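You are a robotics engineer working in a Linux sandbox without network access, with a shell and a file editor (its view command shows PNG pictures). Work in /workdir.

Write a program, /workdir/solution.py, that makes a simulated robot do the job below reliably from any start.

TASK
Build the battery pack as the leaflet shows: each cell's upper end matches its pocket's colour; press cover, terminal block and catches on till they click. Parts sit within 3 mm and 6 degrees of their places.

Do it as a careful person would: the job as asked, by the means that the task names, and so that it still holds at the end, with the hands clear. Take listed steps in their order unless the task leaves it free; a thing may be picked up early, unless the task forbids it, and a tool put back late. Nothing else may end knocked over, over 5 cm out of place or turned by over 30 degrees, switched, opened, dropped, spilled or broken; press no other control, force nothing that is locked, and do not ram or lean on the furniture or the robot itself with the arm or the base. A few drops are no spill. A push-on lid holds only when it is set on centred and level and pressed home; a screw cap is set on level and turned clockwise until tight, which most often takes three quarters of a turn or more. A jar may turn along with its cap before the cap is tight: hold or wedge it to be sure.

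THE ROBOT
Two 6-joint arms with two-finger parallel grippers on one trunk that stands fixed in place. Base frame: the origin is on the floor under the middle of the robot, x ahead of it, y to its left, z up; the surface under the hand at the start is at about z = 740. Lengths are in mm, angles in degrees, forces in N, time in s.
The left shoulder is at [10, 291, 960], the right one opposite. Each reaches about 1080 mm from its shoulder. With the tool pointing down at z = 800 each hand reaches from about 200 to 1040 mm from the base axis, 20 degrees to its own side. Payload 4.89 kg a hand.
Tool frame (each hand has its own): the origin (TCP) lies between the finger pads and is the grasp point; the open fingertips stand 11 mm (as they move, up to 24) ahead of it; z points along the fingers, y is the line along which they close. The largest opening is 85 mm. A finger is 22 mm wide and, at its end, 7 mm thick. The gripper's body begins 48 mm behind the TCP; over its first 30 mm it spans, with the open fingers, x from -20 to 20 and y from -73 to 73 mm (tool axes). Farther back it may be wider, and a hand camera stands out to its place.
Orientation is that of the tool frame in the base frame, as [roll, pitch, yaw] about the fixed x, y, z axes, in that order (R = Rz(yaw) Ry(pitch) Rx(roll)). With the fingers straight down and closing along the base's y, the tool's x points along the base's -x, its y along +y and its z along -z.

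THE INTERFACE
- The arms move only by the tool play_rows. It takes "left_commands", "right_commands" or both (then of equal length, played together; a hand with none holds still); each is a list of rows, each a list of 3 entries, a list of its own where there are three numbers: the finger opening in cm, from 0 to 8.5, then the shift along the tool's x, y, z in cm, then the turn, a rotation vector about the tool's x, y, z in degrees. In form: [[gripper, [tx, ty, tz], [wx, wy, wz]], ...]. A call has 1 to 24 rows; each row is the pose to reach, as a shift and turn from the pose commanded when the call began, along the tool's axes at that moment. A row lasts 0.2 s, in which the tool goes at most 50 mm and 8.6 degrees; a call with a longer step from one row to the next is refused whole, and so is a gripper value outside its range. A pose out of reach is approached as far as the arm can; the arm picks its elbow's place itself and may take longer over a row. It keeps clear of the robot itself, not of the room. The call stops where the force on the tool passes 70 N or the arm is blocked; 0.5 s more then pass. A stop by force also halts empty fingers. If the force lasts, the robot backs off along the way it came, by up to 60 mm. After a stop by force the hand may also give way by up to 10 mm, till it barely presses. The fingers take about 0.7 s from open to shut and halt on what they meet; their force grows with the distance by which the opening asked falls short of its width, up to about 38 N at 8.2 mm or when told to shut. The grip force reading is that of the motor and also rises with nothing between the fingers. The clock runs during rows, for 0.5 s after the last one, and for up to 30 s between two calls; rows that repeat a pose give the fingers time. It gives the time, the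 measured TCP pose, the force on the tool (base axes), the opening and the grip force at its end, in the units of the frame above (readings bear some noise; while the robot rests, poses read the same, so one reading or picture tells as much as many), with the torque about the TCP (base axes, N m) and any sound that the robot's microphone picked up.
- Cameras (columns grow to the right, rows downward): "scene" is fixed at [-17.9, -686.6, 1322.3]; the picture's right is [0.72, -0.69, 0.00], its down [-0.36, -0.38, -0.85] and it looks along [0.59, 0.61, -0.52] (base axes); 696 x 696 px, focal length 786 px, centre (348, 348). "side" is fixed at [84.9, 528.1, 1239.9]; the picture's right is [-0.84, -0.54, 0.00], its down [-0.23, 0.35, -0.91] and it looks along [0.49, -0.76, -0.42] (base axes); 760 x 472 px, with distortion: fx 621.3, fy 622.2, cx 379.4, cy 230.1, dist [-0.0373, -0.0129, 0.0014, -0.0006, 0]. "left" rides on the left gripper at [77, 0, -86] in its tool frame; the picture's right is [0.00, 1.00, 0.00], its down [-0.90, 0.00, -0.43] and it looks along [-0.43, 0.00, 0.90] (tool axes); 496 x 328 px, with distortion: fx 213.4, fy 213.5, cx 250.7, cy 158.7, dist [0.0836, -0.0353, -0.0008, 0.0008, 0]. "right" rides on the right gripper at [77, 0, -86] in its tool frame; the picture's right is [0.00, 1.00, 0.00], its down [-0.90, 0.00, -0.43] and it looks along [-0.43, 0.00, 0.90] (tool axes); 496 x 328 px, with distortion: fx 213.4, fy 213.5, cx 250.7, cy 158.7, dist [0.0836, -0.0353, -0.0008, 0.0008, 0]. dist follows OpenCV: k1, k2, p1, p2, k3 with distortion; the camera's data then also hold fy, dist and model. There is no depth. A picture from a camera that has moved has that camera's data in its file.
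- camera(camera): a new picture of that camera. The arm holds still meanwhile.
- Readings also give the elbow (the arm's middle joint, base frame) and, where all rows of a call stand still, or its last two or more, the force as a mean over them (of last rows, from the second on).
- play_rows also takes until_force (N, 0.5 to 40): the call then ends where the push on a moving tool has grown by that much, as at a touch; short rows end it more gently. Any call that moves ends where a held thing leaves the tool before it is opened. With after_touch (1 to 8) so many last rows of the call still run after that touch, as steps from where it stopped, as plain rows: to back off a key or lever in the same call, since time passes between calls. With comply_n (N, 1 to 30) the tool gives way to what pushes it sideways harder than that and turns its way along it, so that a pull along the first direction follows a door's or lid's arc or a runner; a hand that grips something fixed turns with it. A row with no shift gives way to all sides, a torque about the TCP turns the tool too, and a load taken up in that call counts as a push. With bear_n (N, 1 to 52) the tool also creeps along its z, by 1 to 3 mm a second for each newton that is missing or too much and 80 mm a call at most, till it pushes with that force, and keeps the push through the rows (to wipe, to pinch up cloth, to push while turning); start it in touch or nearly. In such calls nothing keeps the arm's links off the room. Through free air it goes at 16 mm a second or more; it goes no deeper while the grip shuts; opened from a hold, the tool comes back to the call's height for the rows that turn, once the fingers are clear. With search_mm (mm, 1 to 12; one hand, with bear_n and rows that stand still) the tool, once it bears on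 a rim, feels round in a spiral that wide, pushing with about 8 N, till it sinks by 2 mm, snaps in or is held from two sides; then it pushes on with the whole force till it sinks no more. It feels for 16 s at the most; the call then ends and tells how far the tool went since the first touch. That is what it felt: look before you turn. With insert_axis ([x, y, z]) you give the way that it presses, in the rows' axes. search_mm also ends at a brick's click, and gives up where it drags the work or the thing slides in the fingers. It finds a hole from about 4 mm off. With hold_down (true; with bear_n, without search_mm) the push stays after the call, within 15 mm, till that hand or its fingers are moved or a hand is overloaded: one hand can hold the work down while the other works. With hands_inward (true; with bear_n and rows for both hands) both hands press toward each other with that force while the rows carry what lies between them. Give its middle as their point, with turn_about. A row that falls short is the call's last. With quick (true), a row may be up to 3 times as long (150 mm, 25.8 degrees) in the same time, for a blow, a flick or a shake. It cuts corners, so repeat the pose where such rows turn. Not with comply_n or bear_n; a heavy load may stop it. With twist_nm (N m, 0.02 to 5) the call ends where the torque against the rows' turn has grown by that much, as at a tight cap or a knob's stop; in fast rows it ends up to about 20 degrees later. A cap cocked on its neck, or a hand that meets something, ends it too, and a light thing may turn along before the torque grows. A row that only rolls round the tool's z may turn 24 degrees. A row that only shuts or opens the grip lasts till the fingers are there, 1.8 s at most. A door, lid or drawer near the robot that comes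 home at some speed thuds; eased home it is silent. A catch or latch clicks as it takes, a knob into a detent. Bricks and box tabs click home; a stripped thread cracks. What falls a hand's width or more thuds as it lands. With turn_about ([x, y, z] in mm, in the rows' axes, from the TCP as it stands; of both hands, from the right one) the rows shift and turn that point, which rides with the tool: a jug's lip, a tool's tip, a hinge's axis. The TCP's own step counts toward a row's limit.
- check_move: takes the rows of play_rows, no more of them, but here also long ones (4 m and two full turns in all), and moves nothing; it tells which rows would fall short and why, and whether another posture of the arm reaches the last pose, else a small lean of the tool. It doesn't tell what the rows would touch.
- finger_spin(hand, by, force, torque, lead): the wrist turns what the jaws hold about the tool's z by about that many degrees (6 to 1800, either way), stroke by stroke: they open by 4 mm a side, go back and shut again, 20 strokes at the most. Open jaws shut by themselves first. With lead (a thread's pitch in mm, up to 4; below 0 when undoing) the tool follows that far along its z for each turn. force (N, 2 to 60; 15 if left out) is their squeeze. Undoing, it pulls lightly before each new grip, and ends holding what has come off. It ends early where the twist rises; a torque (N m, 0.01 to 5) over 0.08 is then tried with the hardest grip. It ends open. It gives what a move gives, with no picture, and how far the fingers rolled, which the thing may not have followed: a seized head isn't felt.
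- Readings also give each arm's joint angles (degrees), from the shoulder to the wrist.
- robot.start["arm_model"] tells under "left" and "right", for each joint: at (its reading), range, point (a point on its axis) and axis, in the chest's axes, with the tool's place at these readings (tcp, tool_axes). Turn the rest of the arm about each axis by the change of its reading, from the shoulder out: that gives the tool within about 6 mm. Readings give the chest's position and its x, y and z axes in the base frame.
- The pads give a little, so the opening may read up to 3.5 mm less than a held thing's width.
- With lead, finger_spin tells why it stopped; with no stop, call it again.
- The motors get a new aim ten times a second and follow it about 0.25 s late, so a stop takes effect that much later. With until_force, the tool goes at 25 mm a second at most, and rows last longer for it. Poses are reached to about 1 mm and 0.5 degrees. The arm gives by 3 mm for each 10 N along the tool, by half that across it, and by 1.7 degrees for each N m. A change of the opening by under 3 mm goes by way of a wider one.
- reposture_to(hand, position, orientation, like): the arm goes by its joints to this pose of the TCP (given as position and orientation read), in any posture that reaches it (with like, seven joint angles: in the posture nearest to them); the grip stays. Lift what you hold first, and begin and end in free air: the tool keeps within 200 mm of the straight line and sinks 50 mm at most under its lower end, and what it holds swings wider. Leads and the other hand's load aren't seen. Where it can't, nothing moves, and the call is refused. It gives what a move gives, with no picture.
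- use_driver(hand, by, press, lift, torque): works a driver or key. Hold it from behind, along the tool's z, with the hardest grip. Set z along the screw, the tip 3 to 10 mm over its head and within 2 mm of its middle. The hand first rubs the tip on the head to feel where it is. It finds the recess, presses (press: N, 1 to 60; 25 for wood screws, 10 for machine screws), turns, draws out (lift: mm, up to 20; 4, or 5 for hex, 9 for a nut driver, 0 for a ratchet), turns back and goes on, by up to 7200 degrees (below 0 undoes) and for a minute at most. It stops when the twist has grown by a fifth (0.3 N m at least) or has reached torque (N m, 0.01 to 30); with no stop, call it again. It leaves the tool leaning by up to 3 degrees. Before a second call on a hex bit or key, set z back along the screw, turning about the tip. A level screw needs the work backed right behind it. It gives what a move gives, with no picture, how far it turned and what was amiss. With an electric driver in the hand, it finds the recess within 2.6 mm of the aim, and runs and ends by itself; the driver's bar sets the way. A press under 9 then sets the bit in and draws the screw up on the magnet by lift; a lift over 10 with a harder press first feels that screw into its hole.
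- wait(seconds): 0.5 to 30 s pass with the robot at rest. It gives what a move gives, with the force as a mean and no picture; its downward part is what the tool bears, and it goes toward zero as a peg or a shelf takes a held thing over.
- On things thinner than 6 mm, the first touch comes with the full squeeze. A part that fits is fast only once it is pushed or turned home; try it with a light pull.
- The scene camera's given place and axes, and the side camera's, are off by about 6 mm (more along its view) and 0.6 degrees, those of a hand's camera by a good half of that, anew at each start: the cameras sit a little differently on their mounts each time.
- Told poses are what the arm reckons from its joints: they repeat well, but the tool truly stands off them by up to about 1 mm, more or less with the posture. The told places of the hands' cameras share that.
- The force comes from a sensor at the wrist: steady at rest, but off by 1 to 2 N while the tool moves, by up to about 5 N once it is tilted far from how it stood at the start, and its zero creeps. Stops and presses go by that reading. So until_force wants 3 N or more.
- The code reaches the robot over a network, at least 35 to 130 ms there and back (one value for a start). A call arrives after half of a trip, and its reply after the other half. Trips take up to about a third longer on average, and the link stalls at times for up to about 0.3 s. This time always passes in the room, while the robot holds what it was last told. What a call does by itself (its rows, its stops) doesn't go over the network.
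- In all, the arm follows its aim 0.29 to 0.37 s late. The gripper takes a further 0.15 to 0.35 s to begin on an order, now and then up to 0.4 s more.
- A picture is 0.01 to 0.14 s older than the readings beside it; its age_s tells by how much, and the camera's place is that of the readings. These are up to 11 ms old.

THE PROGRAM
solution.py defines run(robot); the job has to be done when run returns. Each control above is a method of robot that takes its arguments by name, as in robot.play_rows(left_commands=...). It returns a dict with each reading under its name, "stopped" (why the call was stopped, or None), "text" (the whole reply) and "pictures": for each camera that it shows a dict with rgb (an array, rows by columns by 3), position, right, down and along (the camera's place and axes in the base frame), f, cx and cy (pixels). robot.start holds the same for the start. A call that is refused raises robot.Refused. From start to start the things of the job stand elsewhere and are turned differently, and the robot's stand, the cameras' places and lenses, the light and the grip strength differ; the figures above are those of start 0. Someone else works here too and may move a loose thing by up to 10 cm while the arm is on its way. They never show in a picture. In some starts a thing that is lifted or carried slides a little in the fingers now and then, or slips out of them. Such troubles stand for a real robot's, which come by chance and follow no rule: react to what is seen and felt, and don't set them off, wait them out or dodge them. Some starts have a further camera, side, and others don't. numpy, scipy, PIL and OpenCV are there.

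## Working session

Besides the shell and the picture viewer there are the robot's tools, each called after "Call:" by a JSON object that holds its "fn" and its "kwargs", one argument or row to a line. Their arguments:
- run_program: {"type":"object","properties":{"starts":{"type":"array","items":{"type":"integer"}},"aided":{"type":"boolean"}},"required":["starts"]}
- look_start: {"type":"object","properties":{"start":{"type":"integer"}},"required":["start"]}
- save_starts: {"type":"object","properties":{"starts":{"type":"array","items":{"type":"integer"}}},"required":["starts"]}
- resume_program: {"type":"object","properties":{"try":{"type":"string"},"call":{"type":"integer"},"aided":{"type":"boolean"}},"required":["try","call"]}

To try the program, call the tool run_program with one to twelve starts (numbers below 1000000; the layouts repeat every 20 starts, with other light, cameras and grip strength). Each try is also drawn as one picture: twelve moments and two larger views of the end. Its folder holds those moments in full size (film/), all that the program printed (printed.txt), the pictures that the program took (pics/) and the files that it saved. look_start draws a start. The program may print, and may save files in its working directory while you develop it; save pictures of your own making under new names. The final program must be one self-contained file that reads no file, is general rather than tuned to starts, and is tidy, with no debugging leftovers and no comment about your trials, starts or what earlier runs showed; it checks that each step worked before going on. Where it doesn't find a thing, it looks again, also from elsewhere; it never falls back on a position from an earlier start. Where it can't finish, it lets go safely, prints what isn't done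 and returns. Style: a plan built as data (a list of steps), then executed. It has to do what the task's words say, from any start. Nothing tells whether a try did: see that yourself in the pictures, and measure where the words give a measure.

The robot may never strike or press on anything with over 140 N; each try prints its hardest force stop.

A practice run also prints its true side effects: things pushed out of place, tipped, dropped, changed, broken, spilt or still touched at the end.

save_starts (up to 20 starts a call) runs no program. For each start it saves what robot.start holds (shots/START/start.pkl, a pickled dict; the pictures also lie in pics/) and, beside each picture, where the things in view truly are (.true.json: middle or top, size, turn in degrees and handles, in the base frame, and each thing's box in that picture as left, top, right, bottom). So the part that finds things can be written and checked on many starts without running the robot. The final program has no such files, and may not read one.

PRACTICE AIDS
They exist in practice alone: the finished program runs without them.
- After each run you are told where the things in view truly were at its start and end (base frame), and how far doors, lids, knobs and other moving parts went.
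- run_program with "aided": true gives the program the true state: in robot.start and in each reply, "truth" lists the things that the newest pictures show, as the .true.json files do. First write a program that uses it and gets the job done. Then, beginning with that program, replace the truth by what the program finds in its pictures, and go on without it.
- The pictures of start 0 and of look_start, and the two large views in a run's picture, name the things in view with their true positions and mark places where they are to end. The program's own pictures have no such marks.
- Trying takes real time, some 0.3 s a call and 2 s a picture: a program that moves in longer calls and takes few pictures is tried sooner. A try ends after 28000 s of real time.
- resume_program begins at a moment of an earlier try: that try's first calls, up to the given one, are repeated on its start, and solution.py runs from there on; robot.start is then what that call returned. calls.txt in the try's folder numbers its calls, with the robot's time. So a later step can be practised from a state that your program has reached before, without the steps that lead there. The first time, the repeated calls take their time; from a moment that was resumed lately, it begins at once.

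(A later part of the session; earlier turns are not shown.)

View /workdir/dev/b.png

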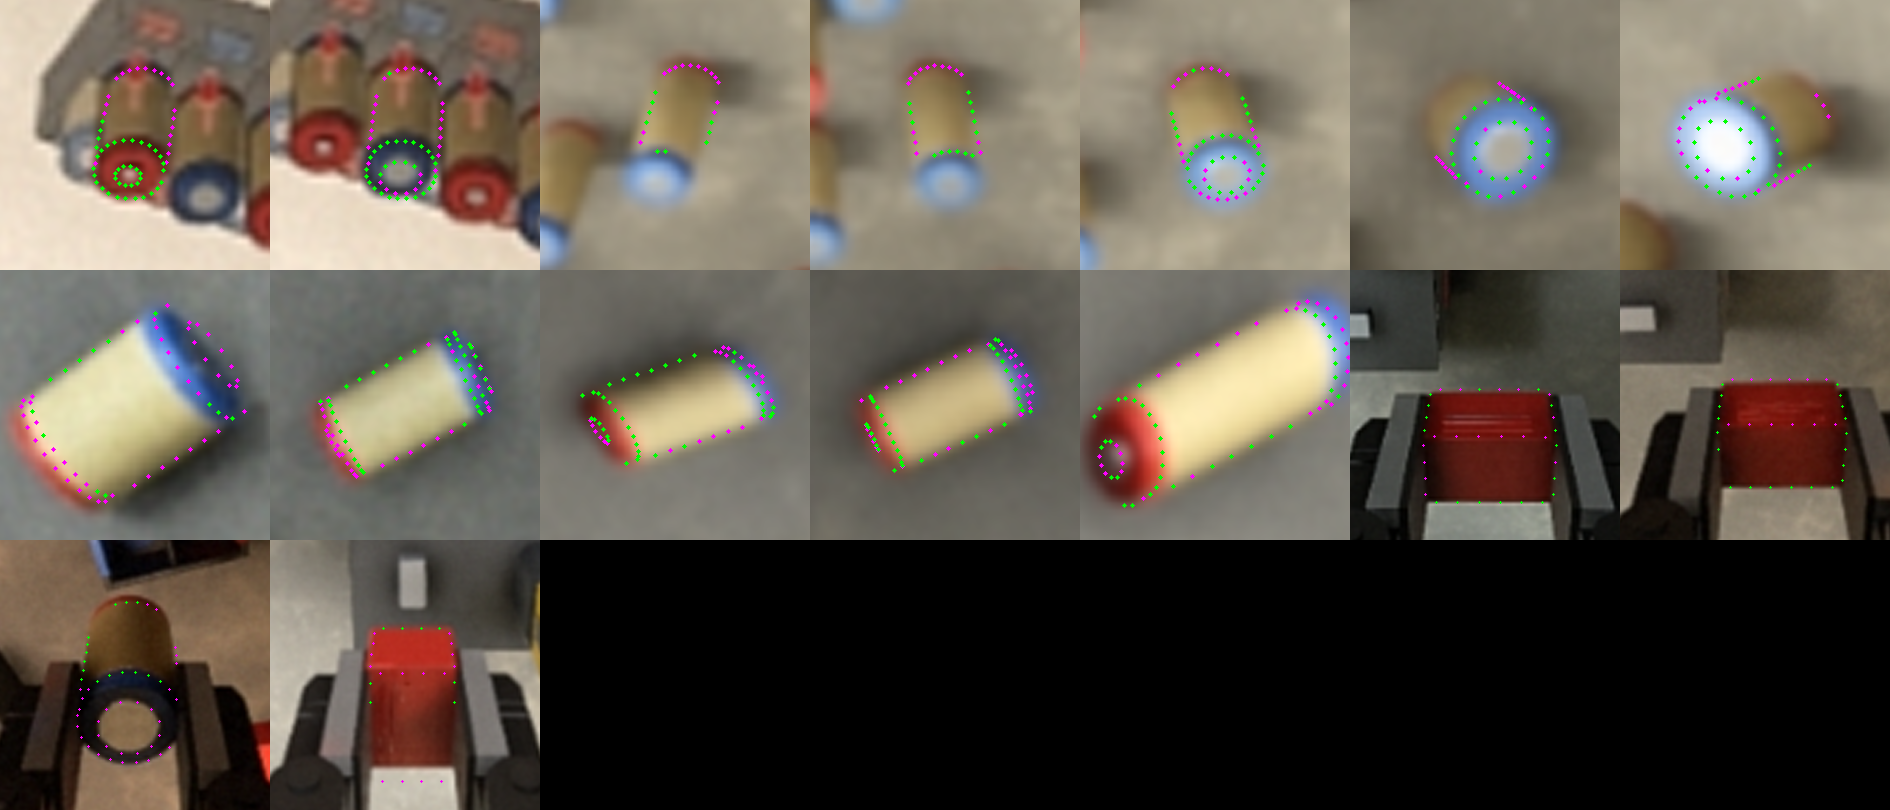

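```bash
cd /workdir && ls -la . src dev runs && cat build.sh && cat src/a_shapes.py
```

```text
.:
total 96
drwxr-xr-x  8 agent agent  4096 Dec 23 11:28 .
drwxr-xr-x 22 root  root   4096 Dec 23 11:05 ..
-rwxr-xr-x  1 agent agent   136 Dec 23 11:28 build.sh
drwxr-xr-x  2 agent agent  4096 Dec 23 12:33 dev
drwxr-xr-x  2 agent agent  4096 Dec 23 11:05 pics
drwxr-xr-x 24 agent agent  4096 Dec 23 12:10 runs
drwxr-xr-x 22 agent agent  4096 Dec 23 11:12 shots
-rw-r--r--  1 agent agent 53801 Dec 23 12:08 solution.py
drwxr-xr-x  2 agent agent  4096 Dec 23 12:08 src
drwxr-xr-x  3 agent agent  4096 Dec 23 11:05 start0

dev:
total 11788
drwxr-xr-x 2 agent agent    4096 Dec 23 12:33 .
drwxr-xr-x 8 agent agent    4096 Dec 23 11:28 ..
-rw-r--r-- 1 agent agent 2976355 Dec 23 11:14 a.png
-rw-r--r-- 1 agent agent 1091874 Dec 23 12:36 b.png
-rw-r--r-- 1 agent agent    1543 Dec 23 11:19 ba0.py
-rw-r--r-- 1 agent agent    1585 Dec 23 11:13 base.py
-rw-r--r-- 1 agent agent    2131 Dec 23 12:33 bench.py
-rw-r--r-- 1 agent agent    7642 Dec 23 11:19 cmd3.pkl
-rw-r--r-- 1 agent agent    2002 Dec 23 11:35 common.py
-rw-r--r-- 1 agent agent    1008 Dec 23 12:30 ev.py
-rw-r--r-- 1 agent agent    9831 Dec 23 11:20 g_cam.pkl
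-rw-r--r-- 1 agent agent    9831 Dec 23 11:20 g_cmd.pkl
-rw-r--r-- 1 agent agent    9831 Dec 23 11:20 g_meas.pkl
-rw-r--r-- 1 agent agent    5575 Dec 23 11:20 geo.py
-rw-r--r-- 1 agent agent    1386 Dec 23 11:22 ik.py
-rw-r--r-- 1 agent agent     765 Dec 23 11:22 ik2.py
-rw-r--r-- 1 agent agent     664 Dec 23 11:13 lib.py
-rw-r--r-- 1 agent agent 4693946 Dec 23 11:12 m1.png
-rw-r--r-- 1 agent agent 3170073 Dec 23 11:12 m2.png
-rw-r--r-- 1 agent agent     977 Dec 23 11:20 o1
-rw-r--r-- 1 agent agent     978 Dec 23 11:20 o2
-rw-r--r-- 1 agent agent     428 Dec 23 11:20 o3
-rw-r--r-- 1 agent agent     426 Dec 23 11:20 o4
-rw-r--r-- 1 agent agent     844 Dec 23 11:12 ov.py
-rw-r--r-- 1 agent agent     626 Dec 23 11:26 t_close.py
-rw-r--r-- 1 agent agent    2092 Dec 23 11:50 t_survey.py
-rw-r--r-- 1 agent agent    2004 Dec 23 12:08 tail.py
-rw-r--r-- 1 agent agent    1545 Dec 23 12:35 v.py
-rw-r--r-- 1 agent agent     562 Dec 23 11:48 v2.py

runs:
total 96
drwxr-xr-x 24 agent agent 4096 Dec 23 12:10 .
drwxr-xr-x  8 agent agent 4096 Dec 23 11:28 ..
drwxr-xr-x  4 agent agent 4096 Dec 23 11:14 002_start0
drwxr-xr-x  4 agent agent 4096 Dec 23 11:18 003_start0
drwxr-xr-x  4 agent agent 4096 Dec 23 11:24 004_start18
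drwxr-xr-x  4 agent agent 4096 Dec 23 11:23 004_start24
drwxr-xr-x  4 agent agent 4096 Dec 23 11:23 004_start46
drwxr-xr-x  4 agent agent 4096 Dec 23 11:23 004_start8
drwxr-xr-x  4 agent agent 4096 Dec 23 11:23 004_start9
drwxr-xr-x  4 agent agent 4096 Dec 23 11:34 005_start2
drwxr-xr-x  4 agent agent 4096 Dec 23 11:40 006_start2
drwxr-xr-x  4 agent agent 4096 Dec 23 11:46 007_start2
drwxr-xr-x  4 agent agent 4096 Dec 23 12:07 008_start0
drwxr-xr-x  4 agent agent 4096 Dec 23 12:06 008_start2
drwxr-xr-x  4 agent agent 4096 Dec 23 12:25 009_start1
drwxr-xr-x  4 agent agent 4096 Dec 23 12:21 009_start17
drwxr-xr-x  4 agent agent 4096 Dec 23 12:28 009_start18
drwxr-xr-x  4 agent agent 4096 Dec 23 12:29 009_start3
drwxr-xr-x  4 agent agent 4096 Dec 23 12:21 009_start4
drwxr-xr-x  4 agent agent 4096 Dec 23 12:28 009_start5
drwxr-xr-x  4 agent agent 4096 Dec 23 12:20 009_start6
drwxr-xr-x  4 agent agent 4096 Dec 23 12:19 009_start7
drwxr-xr-x  4 agent agent 4096 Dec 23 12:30 009_start8
drwxr-xr-x  4 agent agent 4096 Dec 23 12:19 009_start9

src:
total 68
drwxr-xr-x 2 agent agent  4096 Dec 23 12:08 .
drwxr-xr-x 8 agent agent  4096 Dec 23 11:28 ..
-rw-r--r-- 1 agent agent 11565 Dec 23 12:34 a_shapes.py
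-rw-r--r-- 1 agent agent 10486 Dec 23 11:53 b_vision.py
-rw-r--r-- 1 agent agent  9017 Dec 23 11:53 c_hand.py
-rw-r--r-- 1 agent agent 20869 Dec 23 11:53 d_job.py
#!/bin/sh
cd /workdir; cat src/[a-z]_*.py > solution.py; [ "$1" = dev ] && cat dev/tail.py >> solution.py; python3 -c "import solution"
"""Builds the battery pack: ten cells, link plate, cover, terminal block and two catches.

The hand cameras find the parts by fitting their outlines to the edges in the pictures. PLAN lists
the leaflet's steps; each one is carried out, checked, and tried again if it did not work.
Lengths are in mm, angles in degrees, forces in N. Poses are 4 x 4 matrices.
"""
from dataclasses import dataclass, field
from itertools import product

import cv2
import numpy as np
from scipy.spatial import KDTree
from scipy.spatial.transform import Rotation

TABLE = 740.0
UP = np.array([0.0, 0.0, 1.0])


# ---------------------------------------------------------------- poses

def frame(shift=(0, 0, 0), turn=(0, 0, 0)):
    """The pose with this origin and this rotation vector."""
    pose = np.eye(4)
    pose[:3, :3] = cv2.Rodrigues(np.radians(np.array(turn, float)))[0]
    pose[:3, 3] = shift
    return pose


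def level(x=0.0, y=0.0, z=0.0, yaw=0.0):
    return frame((x, y, z), (0, 0, yaw))


def inverse(pose):
    return np.linalg.inv(pose)


def carry(pose, points):
    return np.asarray(points, float) @ pose[:3, :3].T + pose[:3, 3]


def turn_of(pose):
    return Rotation.from_matrix(pose[:3, :3]).as_rotvec(degrees=True)


def bearing(vector):
    return float(np.degrees(np.arctan2(vector[1], vector[0])))


def yaw_of(pose):
    return bearing(pose[:, 0])


def apart(first, second):
    """The horizontal distance between two poses."""
    return float(np.linalg.norm(first[:2, 3] - second[:2, 3]))


def unit(vectors):
    return vectors / np.maximum(np.linalg.norm(vectors, axis=-1, keepdims=True), 1e-9)


def wrap(angle, period=360.0):
    return (angle + period / 2) % period - period / 2


# ---------------------------------------------------------------- shapes

RED, BLUE, YELLOW, GREEN, TAN, LIGHT, DARK, VIVID = range(8)


def colour_maps(rgb):
    """One map for each of the colours above: how much of it each pixel shows."""
    r, g, b = cv2.split(cv2.GaussianBlur(rgb.astype(np.float32), (0, 0), 0.7))
    cast = np.sqrt(np.clip(np.median(((r + 1) / (b + 1))[g >= np.median(g)]) / 1.1, 0.8, 1.5))
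    r, b = r / cast, b * cast
    light = (r + g + b) / 3
    maps = [r - g - 0.5 * np.maximum(g - b, 0) - 0.05 * light,
            b - r,
            np.minimum(r, g) - b - 0.7 * np.abs(r - g),
            g - np.maximum(r, b),
            150 * (g - b) / (light + 10),
            light,
            255 - light,
            np.max([r, g, b], 0) - 0.4 * np.min([r, g, b], 0)]
    return np.maximum(maps, 0)


@dataclass
class Shape:
    """What a camera can see of a thing, and what the thing hides.

    Each row of edges holds five vectors: a point, the edge's direction, the way in which its
    colour falls off, and the normals of the two faces that meet there. Such an edge shows where
    just one of them faces the camera; with no normals it always shows.
    Each solid is convex and given by its planes.
    """
    edges: np.ndarray = field(default_factory=lambda: np.zeros((0, 5, 3)))
    colours: np.ndarray = field(default_factory=lambda: np.zeros(0, int))
    solids: tuple = ()

    def __add__(self, other):
        return Shape(np.concatenate([self.edges, other.edges]),
                     np.concatenate([self.colours, other.colours]), self.solids + other.solids)

    def at(self, pose):
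        edges = self.edges @ pose[:3, :3].T
        edges[:, 0] += pose[:3, 3]
        back = inverse(pose)
        return Shape(edges, self.colours, tuple(planes @ back for planes in self.solids))


def union(shapes):
    return sum(shapes, Shape())


def rectangle(length, width, x=0.0, y=0.0):
    signs = np.array([(1, 1, 0), (-1, 1, 0), (-1, -1, 0), (1, -1, 0)])
    return signs * (length / 2, width / 2, 0) + (x, y, 0)


def circle(diameter, x=0.0, corners=24):
    angles = np.arange(corners) * 2 * np.pi / corners
    return np.c_[np.cos(angles), np.sin(angles), 0 * angles] * diameter / 2 + (x, 0, 0)


def sides(polygon):
    """Start, end and outward normal of each side."""
    ends = np.roll(polygon, -1, 0)
    return list(zip(polygon, ends, unit(np.cross(ends - polygon, UP))))


def line(start, end, outward, colour, faces=np.zeros((2, 3)), spacing=4.0):
    count = max(1, round(np.linalg.norm(end - start) / spacing))
    edges = [[start + (end - start) * (i + 0.5) / count, unit(end - start), unit(outward), *faces]
             for i in range(count)]
    return Shape(np.array(edges), np.full(count, colour))


def patch(polygon, z, colour, sign=1, spacing=4.0):
    """The outline of a level patch that has more (sign 1) or less (-1) of a colour."""
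    return union(line(a + z * UP, b + z * UP, sign * normal, colour, spacing=spacing)
                 for a, b, normal in sides(polygon))


def band(polygon, z, colour):
    """The line round a prism above which it has a colour."""
    return union(line(a + z * UP, b + z * UP, -UP, colour) for a, b, _ in sides(polygon))


def rim(polygon, z, colour, sign, spacing=4.0):
    """The silhouette along the upper (sign 1) or lower (-1) end of a prism."""
    return union(line(a + z * UP, b + z * UP, n + sign * UP, colour, (n, sign * UP), spacing)
                 for a, b, n in sides(polygon))


def flanks(polygon, low, high, colour):
    """The silhouette along the upright edges of a prism."""
    walls = sides(polygon)
    return union(line(b + low * UP, b + high * UP, n + m, colour, (n, m))
                 for (_, b, n), (_, _, m) in zip(walls, walls[1:] + walls[:1]))


def solid(polygon, low, high):
    walls = [(*normal, -normal @ a) for a, _, normal in sides(polygon)]
    return Shape(solids=(np.array(walls + [(0, 0, 1, -high), (0, 0, -1, low)]),))


def block(length, width, height, colour):
    base = rectangle(length, width)
    return (patch(base, height, VIVID) + rim(base, height, colour, 1) + rim(base, 0, colour, -1)
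            + flanks(base, 0, height, colour) + solid(base, 0, height))


PITCH = 26.2
CELL_LENGTH = 42.3
LAID_DOWN = frame((-CELL_LENGTH / 2, 0, 11), (0, 90, 0))
TURNED_OVER = frame((0, 0, CELL_LENGTH), (180, 0, 0))
POCKETS = [(PITCH * column, PITCH / 2 * row, BLUE if (column % 2 == 0) == (row > 0) else RED)
           for row in (1, -1) for column in range(-2, 3)]
POSTS = (-1.5 * PITCH, 1.5 * PITCH)
STUDS = (-47.0, 47.0)


def cell_end(colour):
    diameter, height = (8.3, 42.4) if colour == RED else (13.7, 43.0)
    return (rim(circle(22.3), 40.6, colour, 1) + band(circle(21.8), 38.3, colour)
            + patch(circle(diameter, corners=12), height, colour, -1))


def cell_body():
    return flanks(circle(22.8), 7, 35, TAN) + solid(circle(21.6), 0.5, 41.5)


def cell_shape(upper, lower):
    foot = union(line(a, b, UP, lower, (normal - 0.35 * UP, -UP))
                 for a, b, normal in sides(circle(22) + 4.3 * UP))
    return cell_end(upper) + cell_body() + foot


def lying_cell_shape():
    return (cell_end(RED) + cell_body() + cell_end(BLUE).at(TURNED_OVER)).at(LAID_DOWN)


def cell_sketch(upper):
    return patch(circle(22, corners=16), 40, upper) + patch(circle(10, corners=4), 42, upper, -1)


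def tab(colour):
    """A pocket's colour mark, which lies on the shell's rim and runs down its outer wall."""
    outer, left, inner, right = sides(rectangle(16, 3.6) + 28.4 * UP)
    a, b, out = outer
    drop, from_outside = 10.2 * UP, (out - 0.2 * UP, -UP)
    return (line(*outer, VIVID, (out, UP)) + line(*inner, VIVID)
            + line(*left, colour, spacing=1.8) + line(*right, colour, spacing=1.8)
            + line(a - drop, b - drop, -UP, colour, from_outside)
            + line(a, a - drop, a - b, colour, from_outside, 5)
            + line(b, b - drop, b - a, colour, from_outside, 5))


def shell_shape():
    base = rectangle(133.8, 55.2)
    shape = rim(base, 0, DARK, -1, 8) + solid(base, 0, 25.5)
    shape += union(tab(colour).at(level(x, 2 * y, yaw=180 * (y < 0))) for x, y, colour in POCKETS)
    walls = [rectangle(1.8, 14, PITCH * (i - 1.5), y) for i in range(4) for y in (-14, 14)]
    walls += [rectangle(14, 1.8, PITCH * i) for i in range(-2, 3)]
    shape += union(line(a, b, normal, LIGHT, spacing=7) for wall in walls
                   for a, b, normal in sides(wall + 25.6 * UP) if np.linalg.norm(a - b) > 5)
    return shape + union(solid(circle(6, x, 6), 25, 54) for x in POSTS)


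def shell_sketch():
    return union(patch(rectangle(16, 6, x, 2 * y), 27, colour, spacing=12)
                 for x, y, colour in POCKETS)


def plate_outlines(spacing):
    strips = [rectangle(38, 8, x * sign, 13.1 * sign) for x in (-39.3, 13.1) for sign in (1, -1)]
    return (patch(rectangle(124, 46), 2, GREEN, spacing=spacing)
            + union(patch(strip, 2, GREEN, -1, 1.5 * spacing) for strip in strips)
            + patch(rectangle(26, 14), 13.6, LIGHT, spacing=0.7 * spacing))


def plate_shape():
    return (plate_outlines(6) + union(patch(circle(6.2, x, 8), 1.5, GREEN, -1) for x in POSTS)
            + solid(rectangle(124, 46), 0, 1.4) + solid(rectangle(26, 14), 0, 13.6))


def cover_studs(spacing):
    return (union(patch(rectangle(8, 16, x), 43.6, LIGHT, spacing=spacing) for x in STUDS)
            + patch(rectangle(16, 12), 73.6, LIGHT, spacing=spacing))


def cover_top():
    base = rectangle(133.8, 55.2)
    return (cover_studs(2.7) + rim(base, 37.6, DARK, 1, 10) + solid(base, 0, 37.6)
            + solid(rectangle(30, 26), 37, 67.6))


def cover_shape():
    return cover_top() + rim(rectangle(133.8, 55.2), 0, DARK, -1, 7)


def block_sketch(length, width, height, colour):
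    base = rectangle(length, width)
    return patch(base, height - 3, colour) + patch(base, height, VIVID, spacing=8)


def cover_sketch():
    return cover_studs(4) + patch(rectangle(134, 55), 37.6, DARK, spacing=20)


def lying_cell_sketch():
    return (patch(rectangle(6, 20, 19.5), 13, RED, spacing=5)
            + patch(rectangle(6, 20, -19.5), 13, BLUE, spacing=5)
            + patch(rectangle(34, 22), 13, TAN, spacing=10))


@dataclass(eq=False)
class Kind:
    """A sort of part, standing on the plane z = 0, and how the fingers take it."""
    name: str
    size: tuple
    shape: Shape
    sketch: Shape  # a few level outlines, to search a wide area with
    period: float  # the least turn after which it looks the same; 0 if it is round
    grips: dict  # the width between the fingers for each yaw of the hand on the part
    tip_height: float  # of the fingertips over the part's foot

    def freedom(self, height=0.0):
        """How far a fit may shift and turn a standing part, along and about its own axes."""
        return 20, 20, height, 0, 0, 20 if self.period else 0


CELL_SIZE = (22, 22, CELL_LENGTH)

SHELL = Kind("shell", (134, 55, 54), shell_shape(), shell_sketch(), 360, {}, 0)
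RED_CELL = Kind("cell, red end up", CELL_SIZE, cell_shape(RED, BLUE), cell_sketch(RED),
                0, {0: 22}, 30)
BLUE_CELL = Kind("cell, blue end up", CELL_SIZE, cell_shape(BLUE, RED), cell_sketch(BLUE),
                 0, {0: 22}, 30)
LYING_CELL = Kind("cell on its side", (CELL_LENGTH, 22, 22), lying_cell_shape(),
                  lying_cell_sketch(), 360, {0: 22}, 3)
PLATE = Kind("link plate", (124, 46, 13.6), plate_shape(), plate_outlines(14), 180, {0: 14}, 4)
COVER = Kind("cover", (134, 55, 73.6), cover_shape(), cover_sketch(), 180, {0: 26, 90: 30}, 41)
TERMINAL = Kind("terminal block", (28, 22, 15), block(28, 22, 15, YELLOW),
                block_sketch(28, 22, 15, YELLOW), 180, {0: 22, 90: 28}, 3)
CATCH = Kind("catch", (16, 26, 18), block(16, 26, 18, RED),
             block_sketch(16, 26, 18, RED), 180, {0: 26, 90: 16}, 4)
```

```bash
cd /workdir && cat src/b_vision.py src/c_hand.py
```

```text
# ---------------------------------------------------------------- vision

GRID = 2.0  # mm between the places that a search tries
LEAST_CONTRAST = 5.0  # grey levels a pixel, across an edge


def hidden(points, eye, solids):
    """Which points have a solid between them and the eye."""
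    result = np.zeros(len(points), bool)
    distance = np.linalg.norm(points - eye, axis=1)
    for planes in solids:
        here = points @ planes[:, :3].T + planes[:, 3]
        fall = here - (planes[:, :3] @ eye + planes[:, 3]) + 1e-9
        enter = np.where(fall > 0, here / fall, 0).max(1, initial=0)
        leave = np.where(fall < 0, here / fall, 1).min(1, initial=1)
        result |= (leave - enter) * distance > 1.2
    return result


class Picture:
    """A picture of a hand's camera, with the tool's pose and the solids that ride on the hand."""

    def __init__(self, data, hand, tool, load):
        self.maps = colour_maps(data["rgb"]).astype(np.float16)
        self.focal = np.array([data["f"], data.get("fy", data["f"])])
        self.centre = np.array([data["cx"], data["cy"]]) - 0.5
        self.distortion = data.get("dist", np.zeros(5))
        self.hand, self.tool = hand, tool
        self.solids = load.at(tool).solids

    @property
    def camera(self):
        return self.tool @ self.hand.mount

    def project(self, points, camera=None):
        camera = self.camera if camera is None else camera
        local = (points - camera[:3, 3]) @ camera[:3, :3]
        x, y = np.clip(local[:, :2] / np.maximum(local[:, 2:], 1), -1.4, 1.4).T
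        k1, k2, p1, p2, k3 = self.distortion
        r2 = x * x + y * y
        radial = 1 + r2 * (k1 + r2 * (k2 + r2 * k3))
        bent = np.c_[x * radial + 2 * p1 * x * y + p2 * (r2 + 2 * x * x),
                     y * radial + 2 * p2 * x * y + p1 * (r2 + 2 * y * y)]
        return bent * self.focal + self.centre

    def sees(self, points, solids=()):
        pixels = self.project(points)
        inside = ((pixels > 4) & (pixels < np.array(self.maps.shape[:0:-1]) - 5)).all(1)
        return inside & ~hidden(points, self.camera[:3, 3], self.solids + solids)

    def read(self, colour, pixels):
        return cv2.remap(self.maps[colour].astype(np.float32), pixels.astype(np.float32), None,
                         cv2.INTER_CUBIC, borderMode=cv2.BORDER_REPLICATE)


@dataclass
class Matches:
    """The edges found in a picture for points of a shape."""
    picture: Picture
    points: np.ndarray  # in the shape's own frame
    pixels: np.ndarray
    normals: np.ndarray
    strong: np.ndarray  # which of them are edges that always show well
    expected: int  # how many such edges should have shown

    def misses(self, pose, camera=None):
        seen = self.picture.project(carry(pose, self.points), camera)
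        return ((seen - self.pixels) * self.normals).sum(1)


def match(shape, pose, picture, span):
    """Looks across each visible edge of the shape, span mm either way, for that edge."""
    placed = shape.at(pose)
    sight = picture.camera[:3, 3] - placed.edges[:, 0]
    facing = np.einsum("nfk,nk->nf", placed.edges[:, 3:], sight)
    shown = np.flatnonzero(facing.prod(1) <= 0)
    shown = shown[picture.sees(placed.edges[shown, 0], placed.solids)]
    if not len(shown):
        return Matches(picture, np.zeros((0, 3)), np.zeros((0, 2)), np.zeros((0, 2)), shown > 0, 0)
    points, along, outward = placed.edges[shown, :3].transpose(1, 0, 2)
    pixels = picture.project(points)
    normals = unit((picture.project(points + 0.1 * along) - pixels)[:, ::-1] * (1, -1))
    normals *= np.sign(((picture.project(points + 0.1 * outward) - pixels) * normals)
                       .sum(1, keepdims=True))
    reach = round(max(2.0, span * picture.focal[0] / np.linalg.norm(sight[shown], axis=1).mean()))
    steps = np.arange(-reach - 0.75, reach + 0.8, 0.25)
    profiles = np.zeros((len(shown), len(steps)))
    for colour in np.unique(shape.colours[shown]):
        rows = shape.colours[shown] == colour
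        across = pixels[rows, None] + normals[rows, None] * steps[:, None]
        profiles[rows] = picture.read(colour, across)
    fall, steps = profiles[:, :-4] - profiles[:, 4:], steps[3:-3]
    middle = fall[:, 1:-1]
    peaks = middle * ((middle >= fall[:, :-2]) & (middle > fall[:, 2:]) & (middle > LEAST_CONTRAST))
    offsets = steps[(peaks * np.exp(-0.7 * (steps / reach) ** 2)).argmax(1)]
    found = peaks.any(1)
    pixels = pixels + normals * offsets[:, None]
    strong = shape.colours[shown] != TAN
    return Matches(picture, shape.edges[shown[found], 0], pixels[found], normals[found],
                   strong[found], strong.sum())


def solve(misses, values, spread, tolerance):
    """A robust Gauss-Newton step on values, each of which lies within about its spread of zero."""
    spread = np.array(spread, float)
    free = np.flatnonzero(spread)
    errors = misses(values)
    slopes = np.array([misses(values + 0.01 * np.eye(len(values))[i]) - errors for i in free]) * 100
    prior = spread[free] ** -2.0
    step = np.zeros(len(free))
    for _ in range(10):
        weighted = slopes / (1 + ((errors + step @ slopes) / tolerance) ** 2)
        step = -np.linalg.solve(weighted @ slopes.T + np.diag(prior),
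                                weighted @ errors + prior * values[free])
    return values + np.eye(len(values))[:, free] @ step


def fit(shape, guess, pictures, spread, spans=(4, 3, 2, 1.5, 1)):
    """The pose near the guess that suits the pictures best, and the share of edges that agree."""
    values = np.zeros(6)

    def misses(trial):
        return np.concatenate([m.misses(guess @ frame(trial[:3], trial[3:])) for m in matches])

    for span in spans:
        pose = guess @ frame(values[:3], values[3:])
        matches = [match(shape, pose, picture, span) for picture in pictures]
        values = solve(misses, values, spread, max(0.7, span / 2))
    agreeing = np.concatenate([m.strong for m in matches])[np.abs(misses(values)) < 1.0].sum()
    expected = max(20, sum(m.expected for m in matches))
    return guess @ frame(values[:3], values[3:]), agreeing / expected


class Ground:
    """A square of the table as a set of pictures shows it, for searching."""

    def __init__(self, pictures, middle, reach):
        self.pictures = pictures
        ticks = np.arange(-reach, reach + GRID, GRID)
        self.places = np.stack(np.meshgrid(ticks + middle[0], ticks + middle[1], indexing="ij"), -1)
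        self.size = self.places.shape[:2]
        self.fields = {}

    def views(self, colour, height):
        """For each picture: a level plane's colour, and where the picture shows that plane."""
        coarse = cv2.resize(self.places, (len(self.places) // 3,) * 2)
        points = np.c_[coarse.reshape(-1, 2), np.full(coarse[..., 0].size, TABLE + height)]
        for picture in self.pictures:
            seen = picture.sees(points) & (unit(picture.camera[:3, 3] - points)[:, 2] > 0.7)
            if seen.any():
                pixels = cv2.resize(picture.project(points).reshape(coarse.shape), self.size)
                seen = cv2.resize(seen.reshape(coarse.shape[:2]).astype(np.float32), self.size)
                yield picture.read(colour, pixels), seen > 0.99

    def clutter(self):
        """The points of the table at which the pictures show anything but a bare surface."""
        total, count = np.full(self.size, 0.01), np.full(self.size, 0.01)
        for view, seen in self.views(LIGHT, 20):
            slope = np.hypot(*np.gradient(np.log(cv2.GaussianBlur(view, (0, 0), 1).clip(0) + 20)))
            total += seen * np.clip(slope / 0.03 - 0.5, 0, 1)
            count += seen
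        places = self.places[cv2.GaussianBlur(total / count, (0, 0), 3) > 0.45]
        return np.c_[places, np.full(len(places), TABLE)]

    def edge_field(self, colour, height):
        """The way in which the colour falls off on a level plane, up to length 1 at clear edges."""
        if (colour, height) not in self.fields:
            total, count = np.zeros((2, *self.size), np.float32), np.zeros(self.size, np.float32)
            for view, seen in self.views(colour, height):
                slope = np.array(np.gradient(cv2.GaussianBlur(view, (0, 0), 0.8), GRID))
                total -= seen * slope / np.sqrt((slope ** 2).sum(0) + 9)
                count += seen
            self.fields[colour, height] = total / np.maximum(count, 1)
        return self.fields[colour, height]

    def guesses(self, sketch, period, count):
        """The upright poses at which a sketch suits the pictures best."""
        radius = np.linalg.norm(sketch.edges[:, 0, :2], axis=1).max()
        margin, side = int(radius / GRID) + 2, len(self.places)
        keys = list(zip(sketch.colours, sketch.edges[:, 0, 2].round()))
        fields = {key: np.pad(self.edge_field(*key), [(0, 0), (margin, margin), (margin, margin)])
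                  for key in set(keys)}
        best, best_yaw = np.zeros(self.size, np.float32), np.zeros(self.size)
        for yaw in np.arange(0, period or 1, 4 if radius > 40 else 12):
            edges = sketch.at(level(yaw=yaw)).edges.astype(np.float32)
            score = np.zeros_like(best)
            corners = np.round(edges[:, 0, :2] / GRID).astype(int) + margin
            for key, (i, j), outward in zip(keys, corners, edges[:, 2]):
                window = fields[key][:, i:i + side, j:j + side]
                score += window[0] * outward[0] + window[1] * outward[1]
            best_yaw[score > best] = yaw
            best = np.maximum(best, score)
        peaks = np.argwhere((best == cv2.dilate(best, np.ones((9, 9)))) & (best > 0.2 * len(keys)))
        peaks = sorted(map(tuple, peaks), key=lambda peak: -best[peak])[:count]
        return [level(*self.places[peak], TABLE, best_yaw[peak]) for peak in peaks]

    def find(self, kind, count, height=0.0):
        """Fitted poses of parts of this kind with their scores, the best first."""
        found = []
        squarish = kind.period and max(kind.size) < 30
        for guess in self.guesses(kind.sketch, kind.period, count):
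            near = [p for p in self.pictures if unit(p.camera[:3, 3] - guess[:3, 3])[2] > 0.6]
            if near:
                fits = [fit(kind.shape, guess @ level(yaw=yaw), near, kind.freedom(height))
                        for yaw in ((0, 90) if squarish else (0,))]
                found.append(max(fits, key=lambda item: item[1]))
        return sorted(found, key=lambda item: -item[1])


# ---------------------------------------------------------------- hands

DOWN = frame(turn=(0, 180, 0))  # fingers down, camera on the robot's side
ROW_SHIFT, ROW_TURN, ROWS_A_CALL = 40.0, 8.0, 20
WRIST = (0, 0, -242)  # in the tool's frame
PADS = level(z=18)  # where the fingers hold a part, in the tool's frame
REACH = (310, 885)  # of the wrist from the arm's first axis, with ease
GIVE = 0.3  # of the arm, in mm a newton
EMPTY_GAP = 8.0
FINGER_ROOM = 12.0  # how much wider than a part the fingers open to take it


class Setback(Exception):
    """Something did not work as meant; the step may be tried again."""


def tip_reach(gap):
    """How far the fingertips stand ahead of the TCP at this opening."""
    return float(np.interp(gap, (0, 25, 40, 55, 70, 85), (24.3, 24.2, 23, 20.3, 16.3, 11)))


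def gripper_shape(gap):
    """The solids of the gripper, in the tool's frame."""
    shape = solid(rectangle(60, 100), -75, -48)
    for side in (1, -1):
        shape += solid(rectangle(24, 10, 0, side * (gap / 2 + 5)), -20, tip_reach(gap) + 1)
        shape += solid(rectangle(40, 36, 0, side * (gap / 2 + 15)), -48, tip_reach(gap) - 38)
    return shape


def raised(pose, by):
    return level(z=by) @ pose


def attitude(tool):
    """The tool's lean from straight down (about x and y) and its yaw."""
    axis = np.cross(-UP, tool[:3, 2])
    lean = unit(axis) * np.degrees(np.arctan2(np.linalg.norm(axis), -tool[2, 2]))
    return np.array([*lean[:2], yaw_of(frame(turn=-lean) @ tool @ DOWN)])


def path(start, end, pace):
    """Tool poses, one for each row; the yaw never passes through a half turn."""
    first, last = attitude(start), attitude(end)
    shift = end[:3, 3] - start[:3, 3]
    turn = np.linalg.norm((last - first)[:2]) + abs(last[2] - first[2])
    count = int(max(np.linalg.norm(shift) / pace, turn / ROW_TURN)) + 1
    for share in np.arange(1, count + 1) / count:
        lean_x, lean_y, yaw = first + (last - first) * share
        yield frame(start[:3, 3] + shift * share, (lean_x, lean_y, 0)) @ level(yaw=yaw) @ DOWN


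@dataclass(eq=False)
class Part:
    kind: Kind
    pose: np.ndarray  # in the base frame; in the tool's frame while it is held

    def distance(self, points):
        """The horizontal distance of points from the part."""
        local = np.abs(carry(inverse(self.pose), points)[:, :2])
        if not self.kind.period:
            return np.linalg.norm(local, axis=1) - self.kind.size[0] / 2
        return np.linalg.norm(np.maximum(local - np.array(self.kind.size[:2]) / 2, 0), axis=1)


class Hand:
    """One arm with its gripper and camera. Both hands share the newest readings."""

    def __init__(self, robot, side, readings):
        self.robot, self.side, self.readings = robot, side, readings
        self.base = np.array(robot.start["arm_model"][side]["point"][0][:2])
        self.outward = np.sign(self.base[1])
        self.opening = 85.0
        self.load = None
        self.clicks = 0
        self.parked = False
        self.calibrated = False
        told = robot.start["pictures"][side]
        camera = frame(told["position"])
        axes = np.array([told["right"], told["down"], told["along"]]).T
        camera[:3, :3] = Rotation.from_matrix(axes).as_matrix()
        self.mount = inverse(self.pose) @ camera

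    @property
    def pose(self):
        turn = Rotation.from_euler("xyz", self.readings[self.side + "_orientation"], degrees=True)
        return frame(self.readings[self.side + "_position"], turn.as_rotvec(degrees=True))

    @property
    def gap(self):
        return self.readings[self.side + "_finger_gap"]

    def stretch(self, tool):
        return float(np.linalg.norm(carry(tool, WRIST)[:2] - self.base))

    def strain(self, tool):
        """How awkward a pose is for this arm: up to 1 within easy reach, far more beyond it."""
        off_middle = abs(self.stretch(tool) - np.mean(REACH)) / (np.ptp(REACH) / 2)
        return off_middle ** 2 + (10 * off_middle if off_middle > 1 else 0)

    def within_reach(self, tool):
        """The nearest pose that this arm reaches with ease."""
        excess = self.stretch(tool) - np.clip(self.stretch(tool), REACH[0] + 20, REACH[1] - 10)
        return level(*-excess * unit(tool[:2, 3] - self.base)) @ tool

    def play(self, steps, **options):
        """Plays poses given relative to the tool. Tells whether the call ran to its end."""
        rows = [[self.opening / 10, (step[:3, 3] / 10).tolist(), turn_of(step).tolist()]
                for step in steps]
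        reply = self.robot.play_rows(**{self.side + "_commands": rows}, **options)
        self.readings.update(reply)
        self.clicks += any(sound in str(reply.get("heard")) for sound in ("snap", "click"))
        if self.load and self.gap < EMPTY_GAP:
            lost, self.load = self.load, None
            raise Setback(f"the {lost.kind.name} slipped out of the fingers")
        return not reply["stopped"]

    def move(self, *waypoints, pace=ROW_SHIFT, rest=0):
        """Goes through free air by way of these tool poses."""
        for remaining in (waypoints, waypoints[-1:]):
            stops = (self.pose, *remaining)
            poses = [pose for a, b in zip(stops, remaining) for pose in (*path(a, b, pace), b)]
            poses = poses[:-1] + [stops[-1]] * rest
            for first in range(0, len(poses), ROWS_A_CALL):
                back = inverse(poses[first - 1] if first else stops[0])
                if not self.play([back @ pose for pose in poses[first:first + ROWS_A_CALL]]):
                    raise Setback(f"the {self.side} arm was stopped on its way")
            miss = inverse(self.pose) @ stops[-1]
            if np.linalg.norm(miss[:3, 3]) < 5 and np.linalg.norm(turn_of(miss)) < 2:
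                return
        raise Setback(f"the {self.side} arm fell short of a pose")

    def feel(self, tool, force, pace=4.0):
        """Goes slowly toward a pose. Tells whether something was touched on the way."""
        back = inverse(self.pose)
        pace = max(pace, np.linalg.norm((back @ tool)[:3, 3]) / ROWS_A_CALL)
        steps = [back @ pose for pose in path(self.pose, tool, pace)]
        return not self.play(steps, until_force=force)

    def steer(self, tool, tolerance):
        """Comes down the last bit onto a pose, until the tool is that close to it sideways."""
        for height in (3.0, 2.0, 1.5, 1.0, 0.5, 0.0):
            self.move(tool @ level(z=-height), rest=1)
            if np.linalg.norm((inverse(tool) @ self.pose)[:2, 3]) < tolerance:
                break

    def press(self, force, **options):
        """Pushes along the fingers with this force, then eases off again."""
        self.play([np.eye(4)] * 6, bear_n=force, **options)
        self.play([level(z=-GIVE * force)])

    def set_fingers(self, opening):
        self.opening = opening
        self.play([np.eye(4)] * 3)

    def close_on(self, part, grip, width):
        """Shuts the fingers, which centre and square the part between them."""
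        offset = (inverse(self.pose) @ part.pose @ grip)[:3, 3]
        self.set_fingers(0.0)
        if not width - 4.5 < self.gap < width + 2:
            self.set_fingers(max(width, self.gap) + FINGER_ROOM)
            raise Setback(f"the fingers missed the {part.kind.name}")
        self.load = Part(part.kind, frame(offset * (1, 0, 1)) @ inverse(grip))

    def release(self, room):
        """Opens the fingers by this much and draws them back."""
        self.load = None
        self.set_fingers(self.gap + room)
        self.move(self.pose @ level(z=-30), pace=15)

    def outline(self, with_load=True):
        """The shape of what rides on the hand, in the tool's frame."""
        shape = gripper_shape(self.gap)
        return shape + self.load.kind.shape.at(self.load.pose) if self.load and with_load else shape

    def look(self, with_load=True):
        data = self.robot.camera(camera=self.side)["pictures"][self.side]
        return Picture(data, self, self.pose, self.outline(with_load))

    def load_has_slid(self, picture):
        """Tells whether the part sits otherwise than it was taken, and if so notes how."""
        in_pads = inverse(PADS) @ self.load.pose
        shape, pads = self.load.kind.shape.at(in_pads), picture.tool @ PADS
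        fits = [fit(shape, pads @ frame((x, 0, z), (0, tilt, 0)), [picture],
                    (6, 0.7, 6, 0, 10, 0), (6, 4, 3, 2, 1.5, 1))
                for x, z, tilt in ((0, 0, 0), (7, 0, 0), (-7, 0, 0), (0, 6, 0), (0, 0, 12), (0, 0, -12))]
        top = max(score for _, score in fits)
        pose, score = next(item for item in fits if item[1] > top - 0.08)
        seen = inverse(picture.tool) @ pose @ in_pads
        slide = inverse(self.load.pose) @ seen
        print('held', round(score, 2), slide[:3, 3].round(1), round(np.linalg.norm(turn_of(slide)), 1), self.gap)
        if np.linalg.norm(slide[:3, 3]) < 3 and np.linalg.norm(turn_of(slide)) < 2.5:
            return False
        self.load.pose = seen
        return True
```

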